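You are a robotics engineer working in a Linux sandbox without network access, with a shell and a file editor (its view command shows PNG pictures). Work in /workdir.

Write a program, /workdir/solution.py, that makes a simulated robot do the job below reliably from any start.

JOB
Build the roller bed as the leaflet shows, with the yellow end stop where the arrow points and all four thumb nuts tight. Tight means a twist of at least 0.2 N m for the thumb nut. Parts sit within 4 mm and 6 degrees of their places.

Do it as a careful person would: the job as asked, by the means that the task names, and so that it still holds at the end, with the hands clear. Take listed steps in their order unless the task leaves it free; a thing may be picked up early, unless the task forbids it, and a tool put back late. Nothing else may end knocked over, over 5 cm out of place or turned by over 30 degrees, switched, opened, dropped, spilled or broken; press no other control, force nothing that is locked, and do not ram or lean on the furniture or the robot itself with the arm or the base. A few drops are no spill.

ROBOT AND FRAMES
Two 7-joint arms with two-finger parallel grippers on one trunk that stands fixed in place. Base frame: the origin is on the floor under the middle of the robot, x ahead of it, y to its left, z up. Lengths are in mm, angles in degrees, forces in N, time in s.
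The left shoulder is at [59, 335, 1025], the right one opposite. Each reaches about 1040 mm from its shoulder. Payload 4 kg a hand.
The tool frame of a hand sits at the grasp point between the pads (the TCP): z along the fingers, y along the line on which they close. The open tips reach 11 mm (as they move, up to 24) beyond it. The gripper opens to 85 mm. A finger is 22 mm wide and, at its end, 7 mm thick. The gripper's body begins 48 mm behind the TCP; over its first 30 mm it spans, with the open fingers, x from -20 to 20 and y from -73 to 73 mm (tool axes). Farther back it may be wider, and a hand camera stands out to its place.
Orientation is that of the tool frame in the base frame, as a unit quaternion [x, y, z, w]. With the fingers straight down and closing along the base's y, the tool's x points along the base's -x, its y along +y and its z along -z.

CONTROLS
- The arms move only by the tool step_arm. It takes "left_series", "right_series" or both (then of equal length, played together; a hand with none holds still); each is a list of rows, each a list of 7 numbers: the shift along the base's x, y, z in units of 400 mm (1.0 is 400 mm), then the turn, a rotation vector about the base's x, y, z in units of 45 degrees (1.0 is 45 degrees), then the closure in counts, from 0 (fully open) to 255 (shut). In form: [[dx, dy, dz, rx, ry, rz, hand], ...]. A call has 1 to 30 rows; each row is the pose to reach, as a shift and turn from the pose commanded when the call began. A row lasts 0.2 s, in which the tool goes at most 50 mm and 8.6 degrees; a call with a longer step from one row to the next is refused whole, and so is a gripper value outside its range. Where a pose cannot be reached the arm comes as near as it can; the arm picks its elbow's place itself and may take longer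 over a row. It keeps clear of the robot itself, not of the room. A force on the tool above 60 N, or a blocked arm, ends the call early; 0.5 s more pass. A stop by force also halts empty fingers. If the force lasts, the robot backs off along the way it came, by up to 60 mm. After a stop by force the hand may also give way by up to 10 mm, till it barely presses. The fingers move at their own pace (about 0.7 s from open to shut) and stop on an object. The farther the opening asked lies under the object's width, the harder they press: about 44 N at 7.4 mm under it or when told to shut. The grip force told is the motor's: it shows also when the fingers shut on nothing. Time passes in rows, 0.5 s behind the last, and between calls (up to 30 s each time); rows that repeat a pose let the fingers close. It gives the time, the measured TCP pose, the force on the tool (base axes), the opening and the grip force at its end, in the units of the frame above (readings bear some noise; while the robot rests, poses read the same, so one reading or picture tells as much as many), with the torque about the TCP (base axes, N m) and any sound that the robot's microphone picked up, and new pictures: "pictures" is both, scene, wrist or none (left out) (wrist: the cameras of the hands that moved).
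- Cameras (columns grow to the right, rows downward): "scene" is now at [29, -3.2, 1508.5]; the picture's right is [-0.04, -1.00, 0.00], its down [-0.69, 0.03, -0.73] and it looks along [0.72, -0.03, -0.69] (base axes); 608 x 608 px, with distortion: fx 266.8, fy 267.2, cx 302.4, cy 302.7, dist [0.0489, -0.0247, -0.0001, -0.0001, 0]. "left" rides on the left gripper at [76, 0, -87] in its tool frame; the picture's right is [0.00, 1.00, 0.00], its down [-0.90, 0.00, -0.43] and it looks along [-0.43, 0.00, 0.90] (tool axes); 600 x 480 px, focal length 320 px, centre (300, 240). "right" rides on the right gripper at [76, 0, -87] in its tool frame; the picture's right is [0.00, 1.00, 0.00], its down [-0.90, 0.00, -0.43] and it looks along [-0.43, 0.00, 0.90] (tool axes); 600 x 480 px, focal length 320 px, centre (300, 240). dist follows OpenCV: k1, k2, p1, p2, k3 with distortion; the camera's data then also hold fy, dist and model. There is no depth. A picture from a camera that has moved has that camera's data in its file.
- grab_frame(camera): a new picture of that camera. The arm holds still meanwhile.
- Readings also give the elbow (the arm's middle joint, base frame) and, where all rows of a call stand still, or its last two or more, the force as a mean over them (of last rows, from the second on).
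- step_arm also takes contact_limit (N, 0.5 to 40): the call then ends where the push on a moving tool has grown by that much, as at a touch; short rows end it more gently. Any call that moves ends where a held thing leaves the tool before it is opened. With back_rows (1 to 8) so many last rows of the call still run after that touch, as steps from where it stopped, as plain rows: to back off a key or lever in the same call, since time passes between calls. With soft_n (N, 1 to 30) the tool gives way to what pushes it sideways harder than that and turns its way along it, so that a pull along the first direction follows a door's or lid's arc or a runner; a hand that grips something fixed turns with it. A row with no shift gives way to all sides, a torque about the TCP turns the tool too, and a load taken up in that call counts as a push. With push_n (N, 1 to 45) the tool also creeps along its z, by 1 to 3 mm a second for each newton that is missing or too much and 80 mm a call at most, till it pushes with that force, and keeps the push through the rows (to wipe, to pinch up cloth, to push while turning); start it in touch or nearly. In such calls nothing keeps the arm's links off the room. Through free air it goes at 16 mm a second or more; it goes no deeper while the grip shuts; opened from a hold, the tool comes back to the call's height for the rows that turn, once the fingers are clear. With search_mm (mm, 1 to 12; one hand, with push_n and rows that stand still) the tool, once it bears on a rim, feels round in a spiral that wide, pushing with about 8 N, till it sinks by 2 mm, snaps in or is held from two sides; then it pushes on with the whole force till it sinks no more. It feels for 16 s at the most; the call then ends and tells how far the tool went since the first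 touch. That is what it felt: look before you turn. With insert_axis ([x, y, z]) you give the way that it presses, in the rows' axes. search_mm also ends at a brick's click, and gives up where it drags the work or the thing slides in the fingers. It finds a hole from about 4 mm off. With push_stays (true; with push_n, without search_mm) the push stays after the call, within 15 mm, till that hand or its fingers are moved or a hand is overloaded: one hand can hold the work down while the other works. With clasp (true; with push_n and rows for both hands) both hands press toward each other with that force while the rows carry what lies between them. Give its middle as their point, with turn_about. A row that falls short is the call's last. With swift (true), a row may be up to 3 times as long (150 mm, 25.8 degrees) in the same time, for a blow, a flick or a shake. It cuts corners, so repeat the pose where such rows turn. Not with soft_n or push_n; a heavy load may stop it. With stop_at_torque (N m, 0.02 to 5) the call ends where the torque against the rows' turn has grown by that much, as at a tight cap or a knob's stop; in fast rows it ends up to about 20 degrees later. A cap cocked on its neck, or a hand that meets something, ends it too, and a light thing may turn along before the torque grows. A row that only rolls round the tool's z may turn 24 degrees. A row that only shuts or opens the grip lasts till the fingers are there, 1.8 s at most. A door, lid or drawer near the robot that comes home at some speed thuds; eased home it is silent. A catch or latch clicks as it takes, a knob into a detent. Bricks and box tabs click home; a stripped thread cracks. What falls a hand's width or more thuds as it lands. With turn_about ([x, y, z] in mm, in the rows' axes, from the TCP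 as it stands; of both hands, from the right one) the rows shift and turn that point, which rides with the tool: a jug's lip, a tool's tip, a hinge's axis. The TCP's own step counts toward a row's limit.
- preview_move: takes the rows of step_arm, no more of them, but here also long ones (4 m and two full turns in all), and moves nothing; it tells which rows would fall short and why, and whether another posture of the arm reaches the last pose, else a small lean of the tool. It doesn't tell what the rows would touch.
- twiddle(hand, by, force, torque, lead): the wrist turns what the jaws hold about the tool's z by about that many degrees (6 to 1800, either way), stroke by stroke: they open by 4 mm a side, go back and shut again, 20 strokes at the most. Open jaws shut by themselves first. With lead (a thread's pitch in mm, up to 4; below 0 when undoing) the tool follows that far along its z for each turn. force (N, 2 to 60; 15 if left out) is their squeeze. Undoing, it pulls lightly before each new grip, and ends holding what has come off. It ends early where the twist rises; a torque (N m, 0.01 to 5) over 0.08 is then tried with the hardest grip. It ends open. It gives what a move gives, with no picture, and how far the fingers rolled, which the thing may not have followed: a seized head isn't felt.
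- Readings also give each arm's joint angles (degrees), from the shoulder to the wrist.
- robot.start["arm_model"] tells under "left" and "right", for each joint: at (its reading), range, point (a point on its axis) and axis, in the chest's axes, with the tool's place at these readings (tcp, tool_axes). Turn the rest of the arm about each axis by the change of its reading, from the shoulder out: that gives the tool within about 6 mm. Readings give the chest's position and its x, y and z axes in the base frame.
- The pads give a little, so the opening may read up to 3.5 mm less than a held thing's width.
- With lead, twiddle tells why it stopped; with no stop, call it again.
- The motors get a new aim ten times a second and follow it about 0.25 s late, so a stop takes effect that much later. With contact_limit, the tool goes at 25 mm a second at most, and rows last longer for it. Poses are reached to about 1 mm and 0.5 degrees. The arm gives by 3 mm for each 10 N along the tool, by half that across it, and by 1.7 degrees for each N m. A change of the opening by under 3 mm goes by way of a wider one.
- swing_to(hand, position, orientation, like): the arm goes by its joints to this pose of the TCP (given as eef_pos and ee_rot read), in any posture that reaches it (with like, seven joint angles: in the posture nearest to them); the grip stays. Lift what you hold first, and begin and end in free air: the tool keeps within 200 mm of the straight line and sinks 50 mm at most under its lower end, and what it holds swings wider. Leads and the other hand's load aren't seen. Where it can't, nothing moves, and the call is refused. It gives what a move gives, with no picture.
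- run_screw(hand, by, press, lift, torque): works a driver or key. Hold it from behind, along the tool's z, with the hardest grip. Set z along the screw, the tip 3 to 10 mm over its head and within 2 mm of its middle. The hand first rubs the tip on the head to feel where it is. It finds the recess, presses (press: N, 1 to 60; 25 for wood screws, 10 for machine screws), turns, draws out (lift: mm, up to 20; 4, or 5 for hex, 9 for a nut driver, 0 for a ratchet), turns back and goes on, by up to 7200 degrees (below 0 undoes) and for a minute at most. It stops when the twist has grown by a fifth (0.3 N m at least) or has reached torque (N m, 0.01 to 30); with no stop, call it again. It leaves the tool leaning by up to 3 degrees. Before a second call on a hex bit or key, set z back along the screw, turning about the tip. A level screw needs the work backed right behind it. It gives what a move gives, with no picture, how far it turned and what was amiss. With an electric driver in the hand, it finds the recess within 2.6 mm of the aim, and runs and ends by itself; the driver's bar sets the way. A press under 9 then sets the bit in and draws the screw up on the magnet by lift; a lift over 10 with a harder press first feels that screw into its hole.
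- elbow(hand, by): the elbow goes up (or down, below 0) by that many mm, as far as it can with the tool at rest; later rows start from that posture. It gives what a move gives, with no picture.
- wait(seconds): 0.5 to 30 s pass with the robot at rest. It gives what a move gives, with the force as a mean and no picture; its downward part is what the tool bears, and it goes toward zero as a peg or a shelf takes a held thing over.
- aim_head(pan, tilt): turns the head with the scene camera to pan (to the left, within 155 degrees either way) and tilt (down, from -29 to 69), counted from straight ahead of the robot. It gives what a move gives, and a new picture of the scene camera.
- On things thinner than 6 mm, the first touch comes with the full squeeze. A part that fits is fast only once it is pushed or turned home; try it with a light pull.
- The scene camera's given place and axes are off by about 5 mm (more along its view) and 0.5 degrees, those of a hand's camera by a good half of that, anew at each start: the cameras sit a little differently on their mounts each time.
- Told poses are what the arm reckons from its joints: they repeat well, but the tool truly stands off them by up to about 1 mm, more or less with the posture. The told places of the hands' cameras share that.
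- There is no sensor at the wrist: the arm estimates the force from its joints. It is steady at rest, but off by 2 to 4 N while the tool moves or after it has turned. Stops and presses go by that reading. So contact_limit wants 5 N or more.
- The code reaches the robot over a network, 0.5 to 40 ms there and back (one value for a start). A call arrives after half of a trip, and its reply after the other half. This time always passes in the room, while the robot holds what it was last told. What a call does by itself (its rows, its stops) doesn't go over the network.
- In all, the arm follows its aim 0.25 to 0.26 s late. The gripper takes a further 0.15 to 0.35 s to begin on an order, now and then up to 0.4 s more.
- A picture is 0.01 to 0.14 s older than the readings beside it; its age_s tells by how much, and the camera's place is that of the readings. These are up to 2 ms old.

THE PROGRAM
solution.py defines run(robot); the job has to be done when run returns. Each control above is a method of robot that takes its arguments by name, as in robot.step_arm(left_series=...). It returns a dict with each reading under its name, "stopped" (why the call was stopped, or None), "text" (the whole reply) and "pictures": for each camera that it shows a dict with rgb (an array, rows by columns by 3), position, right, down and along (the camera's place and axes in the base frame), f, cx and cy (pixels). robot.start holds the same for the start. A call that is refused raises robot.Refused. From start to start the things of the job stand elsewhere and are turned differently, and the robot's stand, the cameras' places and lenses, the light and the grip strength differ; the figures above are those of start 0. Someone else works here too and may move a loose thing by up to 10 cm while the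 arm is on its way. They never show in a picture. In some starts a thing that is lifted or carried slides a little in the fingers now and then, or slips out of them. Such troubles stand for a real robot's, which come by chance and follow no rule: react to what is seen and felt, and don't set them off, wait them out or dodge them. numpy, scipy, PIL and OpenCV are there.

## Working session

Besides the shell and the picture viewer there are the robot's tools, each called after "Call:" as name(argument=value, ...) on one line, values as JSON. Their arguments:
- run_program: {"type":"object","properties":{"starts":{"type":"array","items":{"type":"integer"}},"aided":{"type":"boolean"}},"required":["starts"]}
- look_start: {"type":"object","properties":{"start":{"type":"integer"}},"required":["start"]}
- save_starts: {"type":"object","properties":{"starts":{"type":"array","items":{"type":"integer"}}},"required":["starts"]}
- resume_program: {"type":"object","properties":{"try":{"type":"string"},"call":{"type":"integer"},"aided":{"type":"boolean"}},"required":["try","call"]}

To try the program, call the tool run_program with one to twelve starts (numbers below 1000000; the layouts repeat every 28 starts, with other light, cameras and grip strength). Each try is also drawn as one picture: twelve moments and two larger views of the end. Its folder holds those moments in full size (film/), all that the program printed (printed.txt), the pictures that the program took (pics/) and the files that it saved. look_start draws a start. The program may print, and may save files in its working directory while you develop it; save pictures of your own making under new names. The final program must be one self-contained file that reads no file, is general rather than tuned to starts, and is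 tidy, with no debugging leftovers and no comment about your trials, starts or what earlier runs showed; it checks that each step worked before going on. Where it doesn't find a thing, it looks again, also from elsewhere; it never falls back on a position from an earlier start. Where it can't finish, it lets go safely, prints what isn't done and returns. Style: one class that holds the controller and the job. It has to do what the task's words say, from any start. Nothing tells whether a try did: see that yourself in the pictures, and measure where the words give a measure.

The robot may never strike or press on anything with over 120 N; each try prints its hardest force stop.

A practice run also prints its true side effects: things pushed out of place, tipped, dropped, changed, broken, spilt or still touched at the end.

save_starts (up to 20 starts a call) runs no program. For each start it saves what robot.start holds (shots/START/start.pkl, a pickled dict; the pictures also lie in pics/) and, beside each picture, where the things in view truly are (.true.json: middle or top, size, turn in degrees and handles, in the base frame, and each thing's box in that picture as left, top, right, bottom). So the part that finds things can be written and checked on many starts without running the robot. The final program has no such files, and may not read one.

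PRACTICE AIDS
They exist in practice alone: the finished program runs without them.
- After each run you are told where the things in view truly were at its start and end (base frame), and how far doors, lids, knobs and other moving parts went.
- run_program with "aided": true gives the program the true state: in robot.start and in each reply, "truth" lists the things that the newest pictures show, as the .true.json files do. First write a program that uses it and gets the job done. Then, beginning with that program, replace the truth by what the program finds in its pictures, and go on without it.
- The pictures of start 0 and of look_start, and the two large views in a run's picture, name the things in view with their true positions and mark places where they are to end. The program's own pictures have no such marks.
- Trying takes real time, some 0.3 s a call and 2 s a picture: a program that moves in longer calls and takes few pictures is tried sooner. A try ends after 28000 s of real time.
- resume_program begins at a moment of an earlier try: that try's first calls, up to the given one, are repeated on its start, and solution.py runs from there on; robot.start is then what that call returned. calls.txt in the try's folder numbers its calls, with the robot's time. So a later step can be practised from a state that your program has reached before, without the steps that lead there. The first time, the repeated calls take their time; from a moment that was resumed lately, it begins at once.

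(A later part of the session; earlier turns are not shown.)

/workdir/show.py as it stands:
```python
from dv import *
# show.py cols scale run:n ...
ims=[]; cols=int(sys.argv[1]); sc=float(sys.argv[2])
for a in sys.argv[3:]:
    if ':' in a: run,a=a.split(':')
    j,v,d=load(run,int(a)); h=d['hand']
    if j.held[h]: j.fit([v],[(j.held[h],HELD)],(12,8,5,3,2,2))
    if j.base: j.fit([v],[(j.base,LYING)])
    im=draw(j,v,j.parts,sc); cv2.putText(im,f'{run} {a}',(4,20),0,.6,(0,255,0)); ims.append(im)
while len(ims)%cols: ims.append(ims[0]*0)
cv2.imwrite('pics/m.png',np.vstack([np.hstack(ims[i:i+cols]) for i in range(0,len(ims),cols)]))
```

View /workdir/pics/m.png

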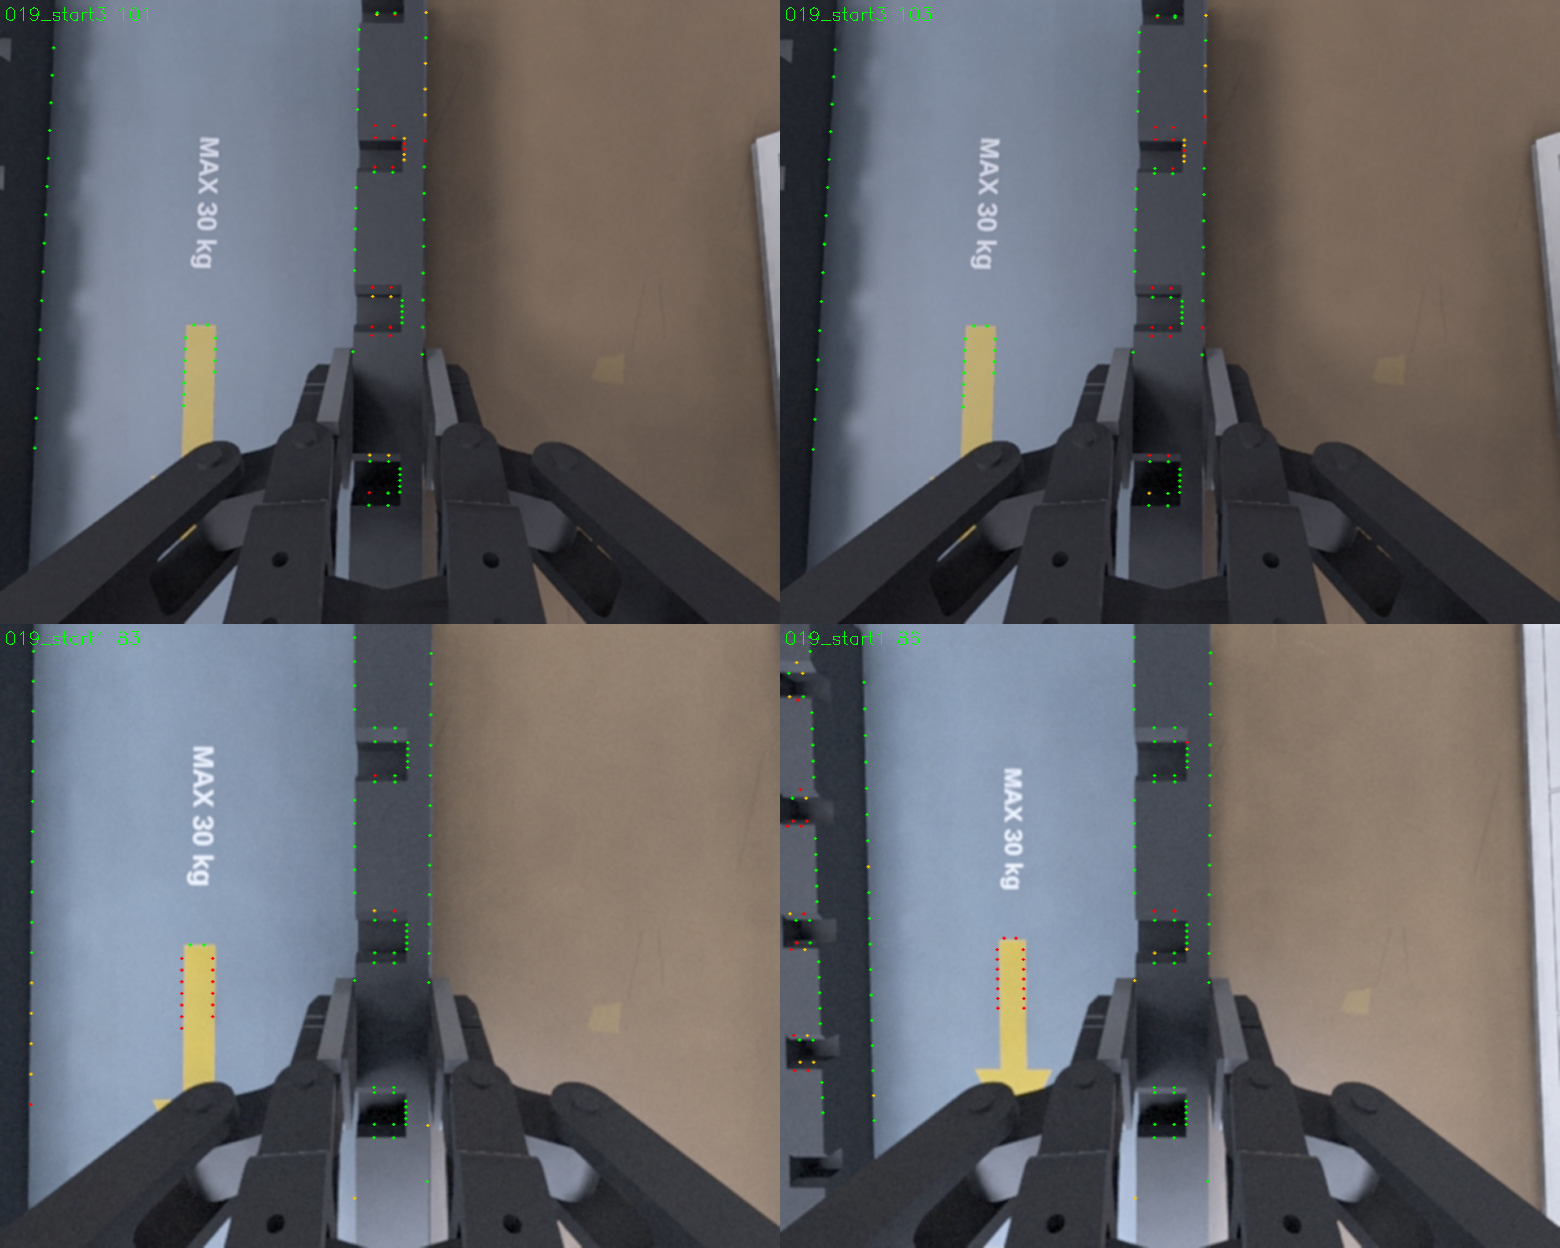

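```bash
cd /workdir && W=190 ./lg 019_start2 283 350; python3 show.py 3 0.9 019_start2:333 329 331
```

```text
283 t411 grip | r [766. -373.7 773.1 1.9 -10. ] e[-0.6 -0.3 -0.2 0.3 -0.2 0.2] F[0.0, -0.1, 0.2] w26.4
284 t412 move | r [766. -373.7 860.4 1.9 -10. ] e[-0.9 -0.3 0.6 0.3 -0.2 0.2] F[-0.1, -0.6, 1.0] w26.4
285 t414 move | r [650. -373.7 860.4 -1. -10. ] e[-0.8 -0.4 -0.4 0.1 0. 0.2] F[0.0, -0.3, 0.9] w26.4
286 t416 move | r [650. -172.9 860.4 -1. -10. ] e[-0.3 0.5 -0.1 0.2 0. -0.2] F[-1.1, -1.2, 0.6] w26.4
287 t417 move | r [578.4 -172.9 860.4 -1. -10. ] e[-0.4 -0.2 -0.4 0.2 0. -0.2] F[0.0, -0.2, 0.6] w26.4
288 t418 move | r [578.4 -172.9 835.8 -1. -10. ] e[-0.4 0.1 -0.3 0.2 0. -0.2] F[0.5, 0.3, 1.5] w26.4
289 t419 move | r [578.4 -172.9 835.8 -1. -10. ] e[-0.4 0. -0.2 0.2 0. -0.2] F[0.5, 0.3, 1.8] w26.4
290 t419 measure nut 0.89 [0.5 0.27 -0.5 0.01 -0.55 0. ]
290 t419 measure base 0.82 [0.1 0.16 0.08 -0.01 -0.02 -0.01]
290 t419 misfit [0.87 -0.17 8.59 0.87 -0.23 8.36] [0.5, 0.3, 1.8]
291 t420 move | r [578.8 -172.9 832.4 -0.9 -10.5] e[-0.1 0.3 0.3 0.1 0. 0.1] F[-0.2, -0.1, 1.5] w26.4
292 t429 move | r [578.8 -172.9 832.4 -0.9 -10.5] e[0.9 -0.5 -6.4 -0.2 0. -0.1] F[-0.7, -1.0, 2.0] w24.9 STOP row 3 (right hand): it sank and bears again, or is held from two sides
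293 t429 measure nut 0.91 [2.06 1.07 1.1 -0.02 -0.5 -0. ]
293 t429 measure base 0.86 [0.15 0.01 -0.04 -0.01 -0. 0.03]
293 t429 misfit [0.46 0.24 -0.28 0.46 0.34 -0.44] [-0.7, -1.0, 2.0]
294 t430 grip | r [579.7 -173.4 826. -1.1 -10.4] e[0. 0. 0. 0. -0.1 0. ] F[-1.0, -0.1, 1.6] w34.3
295 t431 move | r [579.7 -173.4 866. -1.1 -10.4] e[-0.2 -0.2 0.3 0. -0.1 0. ] F[0.8, -1.3, 1.7] w34.3
296 t432 move | r [579.7 -173.4 916. -1.1 -10.4] e[0.2 0.4 -0.4 -0. -0.1 0.1] F[-1.1, 0.2, 3.6] w60.5
297 t432 measure base 0.95 [-0.16 -0.16 0.16 0.01 0. -0.05]
297 t432 measure nut 0.92 [0.17 0.17 -0.76 0.01 -0.21 0. ]
297 t432 seated [0.17 0.17 -0.71 0.17 0.17 -0.81]
297 t432 CHECKPOINT nut
297 t432 plan nut left 15 [756. 348. 773. 0. -10. 180.] [583. 117. 823. -1. -10. 180.]
298 t434 move | r [520. -430. 1000. 0. -10.] e[0. -0.1 -0.3 0. -0.2 -0.1] F[-0.9, -0.7, 0.8] w60.5
299 t437 move | l [756.2 347.7 903. 0. -10. ] e[-0.5 -0.5 0.4 -0. -0.1 0. ] F[-0.9, 0.1, -0.6] w60.1
300 t437 measure nut 0.89 [-0.54 -0.02 0.03 -0. 0. 0. ]
301 t438 move | l [755.6 347.7 808.1 0. -10. ] e[-0.1 0.4 0.6 -0. 0. 0. ] F[1.2, 0.9, -1.1] w42.0
302 t438 measure nut 0.96 [0.2 0.1 0.07 -0. -0. -0. ]
303 t440 move | l [755.8 347.8 773.1 0. -10. ] e[-0.6 0.2 0.2 -0. -0.1 0. ] F[-1.8, 0.2, 0.9] w42.0
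304 t442 grip | l [755.8 347.8 773.1 0. -10. ] e[-0.5 0.2 0.5 -0. -0.1 0. ] F[-1.8, 0.8, 0.6] w24.9
305 t443 move | l [755.8 347.8 860.6 0. -10. ] e[-0.3 0. 0.8 -0. -0.1 0. ] F[-1.2, 2.3, 0.5] w24.9
306 t445 move | l [650. 347.8 860.6 -1. -10. ] e[-0.1 0.4 0.6 0.1 0. -0. ] F[0.1, 0.0, 0.2] w24.9
307 t447 move | l [650. 117. 860.6 -1. -10. ] e[-0.1 -0.9 -0. 0.1 0. -0. ] F[-0.2, 0.3, 0.6] w24.9
308 t448 move | l [583.4 117. 860.6 -1. -10. ] e[-0.4 0.5 1. 0.1 0. -0. ] F[-1.0, 1.1, 1.6] w24.9
309 t449 move | l [583.4 117. 831.9 -1. -10. ] e[-0.3 0.6 0.4 0.1 0. -0.1] F[-1.5, 0.9, 0.3] w24.9
310 t450 move | l [583.4 117. 831.9 -1. -10. ] e[-0.3 0.5 0.7 0.1 0. -0. ] F[-1.0, 0.3, 0.2] w24.9
311 t450 measure nut 0.9 [0.31 0.26 -0.31 0.01 0.04 0. ]
311 t450 measure base 0.69 [0.12 0.19 0.08 0. 0.03 0.06]
311 t450 misfit [0.25 1.03 8.64 0.25 1.03 8.66] [-1.0, 0.3, 0.2]
312 t451 move | l [583.1 116.5 828.4 -0.9 -10. ] e[0.1 -0.1 0.8 0. 0.1 -0. ] F[-0.6, 1.7, -0.5] w24.9
313 t458 move | l [583.1 116.5 828.4 -0.9 -10. ] e[-0.9 -0.2 -5.3 -0.3 -0.4 -0.2] F[-0.8, -0.4, 1.5] w24.9 STOP row 3 (left hand): it sank and bears again, or is held from two sides
314 t458 measure nut 0.9 [-0.16 0.02 0.3 0.02 0.45 0. ]
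314 t458 measure base 0.78 [-0.33 0.05 -0.05 -0. 0. 0.02]
314 t458 misfit [-0.56 -0.3 -0.06 -0.56 -0.15 -0.04] [-0.8, -0.4, 1.5]
315 t459 grip | l [582.2 116.3 823.1 -1.2 -10.4] e[-0.1 0. 0. 0. 0. 0. ] F[-0.9, 0.2, 0.9] w34.3
316 t460 move | l [582.2 116.3 863.1 -1.2 -10.4] e[0.4 0.6 0.2 0. -0.1 0. ] F[-0.5, -0.7, 1.6] w34.3
317 t461 move | l [582.2 116.3 913.1 -1.2 -10.4] e[0.3 0. 0.3 0. -0.1 0. ] F[-0.4, 2.1, -0.4] w60.5
318 t461 measure base 0.84 [0.44 -0.26 0.21 0.01 0. -0.08]
318 t461 measure nut 0.96 [-0.28 -0.03 0.58 0. 0.21 -0. ]
318 t461 seated [-0.28 -0.03 0.53 -0.28 -0.03 0.63]
318 t461 CHECKPOINT nut
318 t461 plan nut left 17 [788. 293. 773. -0. -10. 180.] [733. 114. 823. -1. -10. 180.]
319 t463 move | l [787.5 292.6 903.1 -0. -10. ] e[-0. 1.1 -0.2 -0.1 0.2 0.1] F[-0.8, 1.6, 0.2] w60.5
320 t463 measure nut 0.9 [-0.34 -0.38 0.04 -0. 0. -0. ]
321 t465 move | l [787.2 292.2 808.1 0. -10. ] e[0.2 -0. -0.5 -0.1 0.1 0.1] F[-0.7, 1.0, 1.1] w42.5
322 t465 measure nut 0.91 [-0.12 0.22 0.11 -0. 0. -0. ]
323 t467 move | l [787. 292.4 773.2 0. -10. ] e[0.5 0.1 -0.2 -0.1 0.1 0.1] F[-1.2, -0.6, -0.4] w42.5
324 t469 grip | l [787. 292.4 773.2 0. -10. ] e[0.5 0.1 0. -0.1 0.1 0.1] F[-0.9, -0.2, 0.0] w26.4
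325 t470 move | l [787. 292.4 860.8 0. -10. ] e[0.1 0.6 -0.3 -0.1 0.1 0.1] F[0.1, -0.6, -1.9] w26.4
326 t471 move | l [733.3 292.4 860.8 -1. -10. ] e[-0.2 0.3 0.3 -0.1 0.3 0.2] F[-0.4, 0.8, -0.6] w26.4
327 t474 move | l [733.3 114.1 860.8 -1. -10. ] e[-0.2 1. -0.6 0.1 -0.1 0.1] F[0.0, 0.3, 0.0] w26.4
328 t476 move | l [733.3 114.1 832.2 -1. -10. ] e[-0. -0. 0.5 0.1 -0.2 0.1] F[0.7, 0.1, -1.2] w26.4
329 t476 move | l [733.3 114.1 832.2 -1. -10. ] e[-0. 0.1 0.4 0.1 -0.2 0.1] F[0.1, 0.6, -1.0] w26.4
330 t476 measure nut 0.89 [-0.6 0.27 0.56 0. 0.57 0. ]
330 t476 measure base 0.8 [-0.05 -0.77 -0.2 -0. -0.01 0.16]
330 t476 misfit [0.66 0.18 10. 0.66 0.22 10.19] [0.1, 0.6, -1.0]
331 t477 move | l [732.5 114.1 827.4 -0.8 -10.6] e[-0.3 -0.2 0.7 -0.1 -0.1 0.1] F[-0.5, -2.0, -0.9] w26.4
332 t492 move | l [732.5 114.1 827.4 -0.8 -10.6] e[3.1 -0.2 -8.7 -4.8 -1. 0. ] F[-0.8, -1.0, -0.6] w25.5 STOP row 3 (left hand): it sank and bears again, or is held from two sides
333 t492 measure nut 0.4 [-1.07 -0.07 -1.82 -0.01 0.2 0. ]
333 t492 SETBACK the nut isn't in the fingers as it was taken
333 t492 CHECKPOINT setback
333 t492 STILL HELD
334 t494 grip | l [735.6 113.9 818.7 -5.6 -11.6] e[0.5 3. -1.3 0.2 0.1 0.3] F[0.8, 3.1, -3.0] w60.1
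335 t495 move | l [735.6 113.9 866.6 -5.6 -11.6] e[-0.5 0. -0. 0. 0. -0. ] F[0.5, -0.1, -1.0] w59.6
336 t496 move | l [735.6 113.9 900. -5.6 -11.6] e[0.1 -0.1 0.3 0. 0. -0. ] F[-1.2, -1.3, 1.0] w59.6
337 t498 move | l [530. 250. 1110. 0. -27.] e[-0.1 0.1 0.2 0.5 0.1 -0.2] F[-0.9, -2.1, -1.8] w84.7 | r [530. -290. 1110. 0. -27.] e[0.5 0.7 -0.4 0.2 -0.1 -0.2] F[0.1, -1.3, 0.8] w85.1
339 t498 ODD {'name': 'roller', 'centre': [661.0, 91.0, 775.0], 'size': [154.0, 27.0, 27.0], 'yaw': -1.0, 'tilt': 4, 'foot_top_z': [760.0, 789.0]}
339 t498 ODD {'name': 'roller', 'centre': [660.0, 42.0, 775.0], 'size': [154.0, 27.0, 27.0], 'yaw': -1.0, 'tilt': 4, 'foot_top_z': [760.0, 789.0]}
339 t498 ODD {'name': 'roller', 'centre': [659.0, -6.0, 775.0], 'size': [154.0, 27.0, 27.0], 'yaw': -1.0, 'tilt': 4, 'foot_top_z': [760.0, 789.0]}
339 t498 ODD {'name': 'roller', 'centre': [658.0, -149.0, 775.0], 'size': [154.0, 27.0, 27.0], 'yaw': 179.0, 'tilt': 4, 'foot_top_z': [760.0, 789.0]}
339 t498 ODD {'name': 'roller', 'centre': [658.0, -101.0, 775.0], 'size': [154.0, 27.0, 27.0], 'yaw': 179.0, 'tilt': 4, 'foot_top_z': [760.0, 789.0]}
339 t498 ODD {'name': 'roller', 'centre': [659.0, -53.0, 775.0], 'size': [154.0, 27.0, 27.0], 'yaw': 179.0, 'tilt': 4, 'foot_top_z': [760.0, 789.0]}
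339 t498 measure base 0.92 [0.51 0.36 0.2 0.01 0. -0.18]
339 t498 measure base 0.96 [0.34 0.06 0.38 0.01 -0.01 0.04]
339 t498 measure nut 0.0 [0. 0. 0. -0. 0. 0.]
339 t498 measure nut 0.95 [-0.35 -0.05 -0.01 -0. -0. -0. ]
339 t498 measure nut 0.96 [-0.85 -1.64 -0. -0. -0. -0. ]
339 t498 measure nut 0.35 [-1.75 2.71 -0. 0. 0. 0. ]
341 t498 plan nut left 21 [736. 115. 819. -66. -11. 181.] [733. 113. 824. -1. -10. 180.]
342 t500 move | r [520. -430. 1000. 0. -10.] e[-0.5 0. -0.9 -0.3 0. -0.2] F[-0.1, -0.6, 1.1] w85.1
343 t503 move | l [736.2 115.1 949.1 -65.8 -10.5] e[-0.1 -0. -0.5 0.1 0.3 -0.2] F[-1.0, 0.3, 0.2] w59.6
344 t503 measure nut 0.81 [-2.2 2.07 0.09 0. 0. 0. ]
345 t504 move | l [734.2 117.4 854.1 -65.8 -10.5] e[-0.2 0.2 -0.2 0.3 0.3 -0.2] F[0.1, 1.0, -0.7] w41.6
346 t504 measure nut 0.72 [-0.31 0.47 0.26 -0. 0. 0. ]
347 t506 move | l [733.9 117.9 819.4 -65.8 -10.5] e[0.4 0. 0.1 0.3 0.3 -0.2] F[0.2, -1.6, -0.4] w41.6
348 t508 grip | l [733.9 117.9 819.4 -65.8 -10.5] e[0.3 0. 0.1 0.3 0.3 -0.2] F[-0.6, -2.1, -0.4] w26.4
349 t510 move | l [733.9 117.9 861.4 -65.8 -10.5] e[-7. 4.4 -38.9 0.7 2.1 -1.9] F[-0.7, -0.3, -1.2] w24.9 STOP row 3 (left hand): the arm was blocked
349 t510 SETBACK the left hand was stopped: row 3 (left hand): the arm was blocked
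349 t510 CHECKPOINT setback
349 t510 STILL HELD
350 t511 grip | l [726.9 122.3 822.5 -65.1 -8.4] e[-0.4 0.1 0.4 0. 0. 0. ] F[-0.3, -0.6, 0.8] w60.5Traceback (most recent call last):
  File "/workdir/show.py", line 6, in <module>
    j,v,d=load(run,int(a)); h=d['hand']
          ~~~~^^^^^^^^^^^^
  File "/workdir/dv.py", line 23, in load
    d=pickle.load(open(f'/workdir/runs/{run}/v{n:04d}.pkl','rb')); j=Off(); j.__dict__.update(d['state']); j.loud=loud
                  ~~~~^^^^^^^^^^^^^^^^^^^^^^^^^^^^^^^^^^^^^^^^^^
FileNotFoundError: [Errno 2] No such file or directory: '/workdir/runs/019_start2/v0329.pkl'
```

```bash
cd /workdir && for s in 1 2 3 4; do echo "-- $s"; W=150 ./lg 019_start$s 0 999 'seated|mounts|plan (rail|keeper|stop)' | head -24; done; python3 show.py 3 0.9 019_start2:330 333 019_start4:220
```

```text
-- 1
8 t30 mounts [2.06 0.8 -4.65 0.06 -0.08 -0.04] [-1.07 -0.01 3.29 0.05 -0.06 0.03]
11 t34 mounts [1.66 0.67 -4.59 0.01 -0.06 0.08] [-0.28 0.89 3.69 0.07 -0.14 0.13]
11 t34 plan rail left 17 [669. 178. 773. 0. -15. 180.] [630. -19. 785. -93. -15. 180.]
37 t74 seated [0.48 0.14 0.22 0.48 0.63 0.27]
37 t74 plan stop left 18 [553. -48. 776. -88. 0. 180.] [723. 191. 776. 0. 0. 180.]
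65 t112 plan rail right 25 [701. -245. 773. 1. -25. 180.] [734. -24. 786. 88. -25. 180.]
-- 2
8 t29 mounts [-2.19 -0.54 3.38 0.26 -0.15 0.27] [-2.1 1.02 -5.37 0.16 -0.1 -0.17]
11 t34 mounts [-2.81 -0.19 3.55 0.25 -0.13 0.28] [-2.13 2.03 -4.94 0.23 -0.14 -0.15]
11 t34 plan rail left 17 [679. 171. 773. 1. -15. 180.] [622. -38. 785. -89. -15. 180.]
37 t73 seated [0.08 0.1 0.56 0.08 -0.19 0.56]
37 t73 plan stop left 18 [572. -83. 776. -95. -0. 180.] [633. 182. 776. 1. 0. 180.]
65 t112 plan rail right 25 [714. -244. 773. -2. -25. 180.] [733. -37. 785. 89. -25. 180.]
89 t147 seated [0.43 0.14 -0.16 0.43 -0.48 0.24]
107 t169 seated [0.69 0.62 -0.16 0.7 0.2 1.1 ]
126 t196 seated [-0.27 -0.66 0.9 -0.27 -0.29 0.49]
145 t220 seated [0.51 0.68 0.03 0.52 0.87 1.29]
164 t246 seated [-0.27 -0.28 0.93 -0.27 -0.17 0.33]
183 t271 seated [0.52 0.19 -0.55 0.53 0.97 1.31]
202 t297 seated [0.11 -0.4 0.98 0.12 0.06 0.87]
202 t297 plan keeper right 16 [731. -294. 772. 0. -20. 180.] [584. -9. 812. 89. -20. 180.]
231 t338 seated [-1.07 0.31 3.23 -1.06 -0.58 1.89]
231 t338 plan keeper left 65 [689. 216. 772. 1. -25. 180.] [733. -34. 813. -91. -25. 180.]
255 t372 seated [-0.41 0.27 -0.55 -0.41 -0.35 -1.58]
255 t372 plan stop left 35 [627. 182. 778. 1. -20. 180.] [651. -175. 822. -1. -20. 180.]
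276 t399 seated [-0.64 0.6 -0.43 -0.63 0.37 0.9 ]
297 t432 seated [0.17 0.17 -0.71 0.17 0.17 -0.81]
318 t461 seated [-0.28 -0.03 0.53 -0.28 -0.03 0.63]
-- 3
8 t29 mounts [3.27 0.58 -2.88 -0.19 -0.28 -0.11] [0.96 1.72 -2.85 0.13 0.08 -0.36]
11 t34 mounts [2.61 0.8 -2.68 -0.17 -0.25 -0.1 ] [0.25 2.19 -2.64 0.16 0.11 -0.35]
11 t34 plan rail left 18 [773. 190. 773. -2. -15. 180.] [615. -23. 785. -94. -15. 180.]
37 t73 seated [-0.11 -0.34 0.26 -0.11 0.03 -0.01]
37 t73 plan stop left 18 [540. -41. 776. -102. 0. 180.] [727. 192. 776. -2. 0. 180.]
65 t111 plan rail right 23 [683. -235. 773. 0. -25. 180.] [729. -36. 785. 88. -25. 180.]
115 t187 plan rail right 27 [727. -80. 773. 89. -20. 180.] [725. -35. 785. 89. -20. 180.]
123 t199 plan rail right 28 [729. -79. 773. 89. -20. 180.] [725. -35. 785. 89. -20. 180.]
-- 4
8 t30 mounts [-1.2 -2.07 -2.38 -0.08 0.15 0.02] [0.75 0.71 -1.85 -0.06 0.29 0.12]
11 t34 mounts [-1.35 -2.66 -2.57 -0.18 0.13 0.07] [0.93 1.25 -1.53 -0.05 0.22 0.16]
11 t34 plan rail left 17 [718. 181. 773. 3. -15. 180.] [641. -16. 785. -89. -15. 180.]
37 t74 seated [-0.12 0.01 0.73 -0.12 -0.49 0.77]
37 t74 plan stop left 17 [553. 45. 776. -88. 0. 180.] [721. 193. 776. 3. 0. 180.]
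64 t114 plan rail right 30 [711. -228. 773. 1. -25. 180.] [735. -22. 785. 89. -25. 180.]
88 t151 seated [0.53 -0.32 0.4 0.53 -0.78 0.39]
107 t177 seated [0.35 -0.23 0.72 0.35 -0.29 -0.44]
126 t204 seated [0.48 0.08 -2.87 0.52 0.51 0.69]
145 t230 seated [0.58 0.03 0.9 0.59 -0.48 -0.22]
164 t259 seated [0.38 0.15 -1.26 0.38 -0.22 0.17]
183 t286 seated [-0.54 0.04 0.64 -0.53 0.03 -1. ]
202 t314 seated [0.5 0.57 0.31 0.5 0.75 1.39]
202 t314 plan keeper right 16 [712. -292. 772. 2. -20. 180.] [585. 6. 812. 89. -20. 180.]
228 t347 plan keeper left 17 [773. 238. 772. -4. -20. 180.] [585. -33. 812. -91. -20. 180.]
272 t408 plan keeper right 21 [586. 6. 832. 89. -19. 180.] [585. 6. 812. 89. -20. 180.]
```

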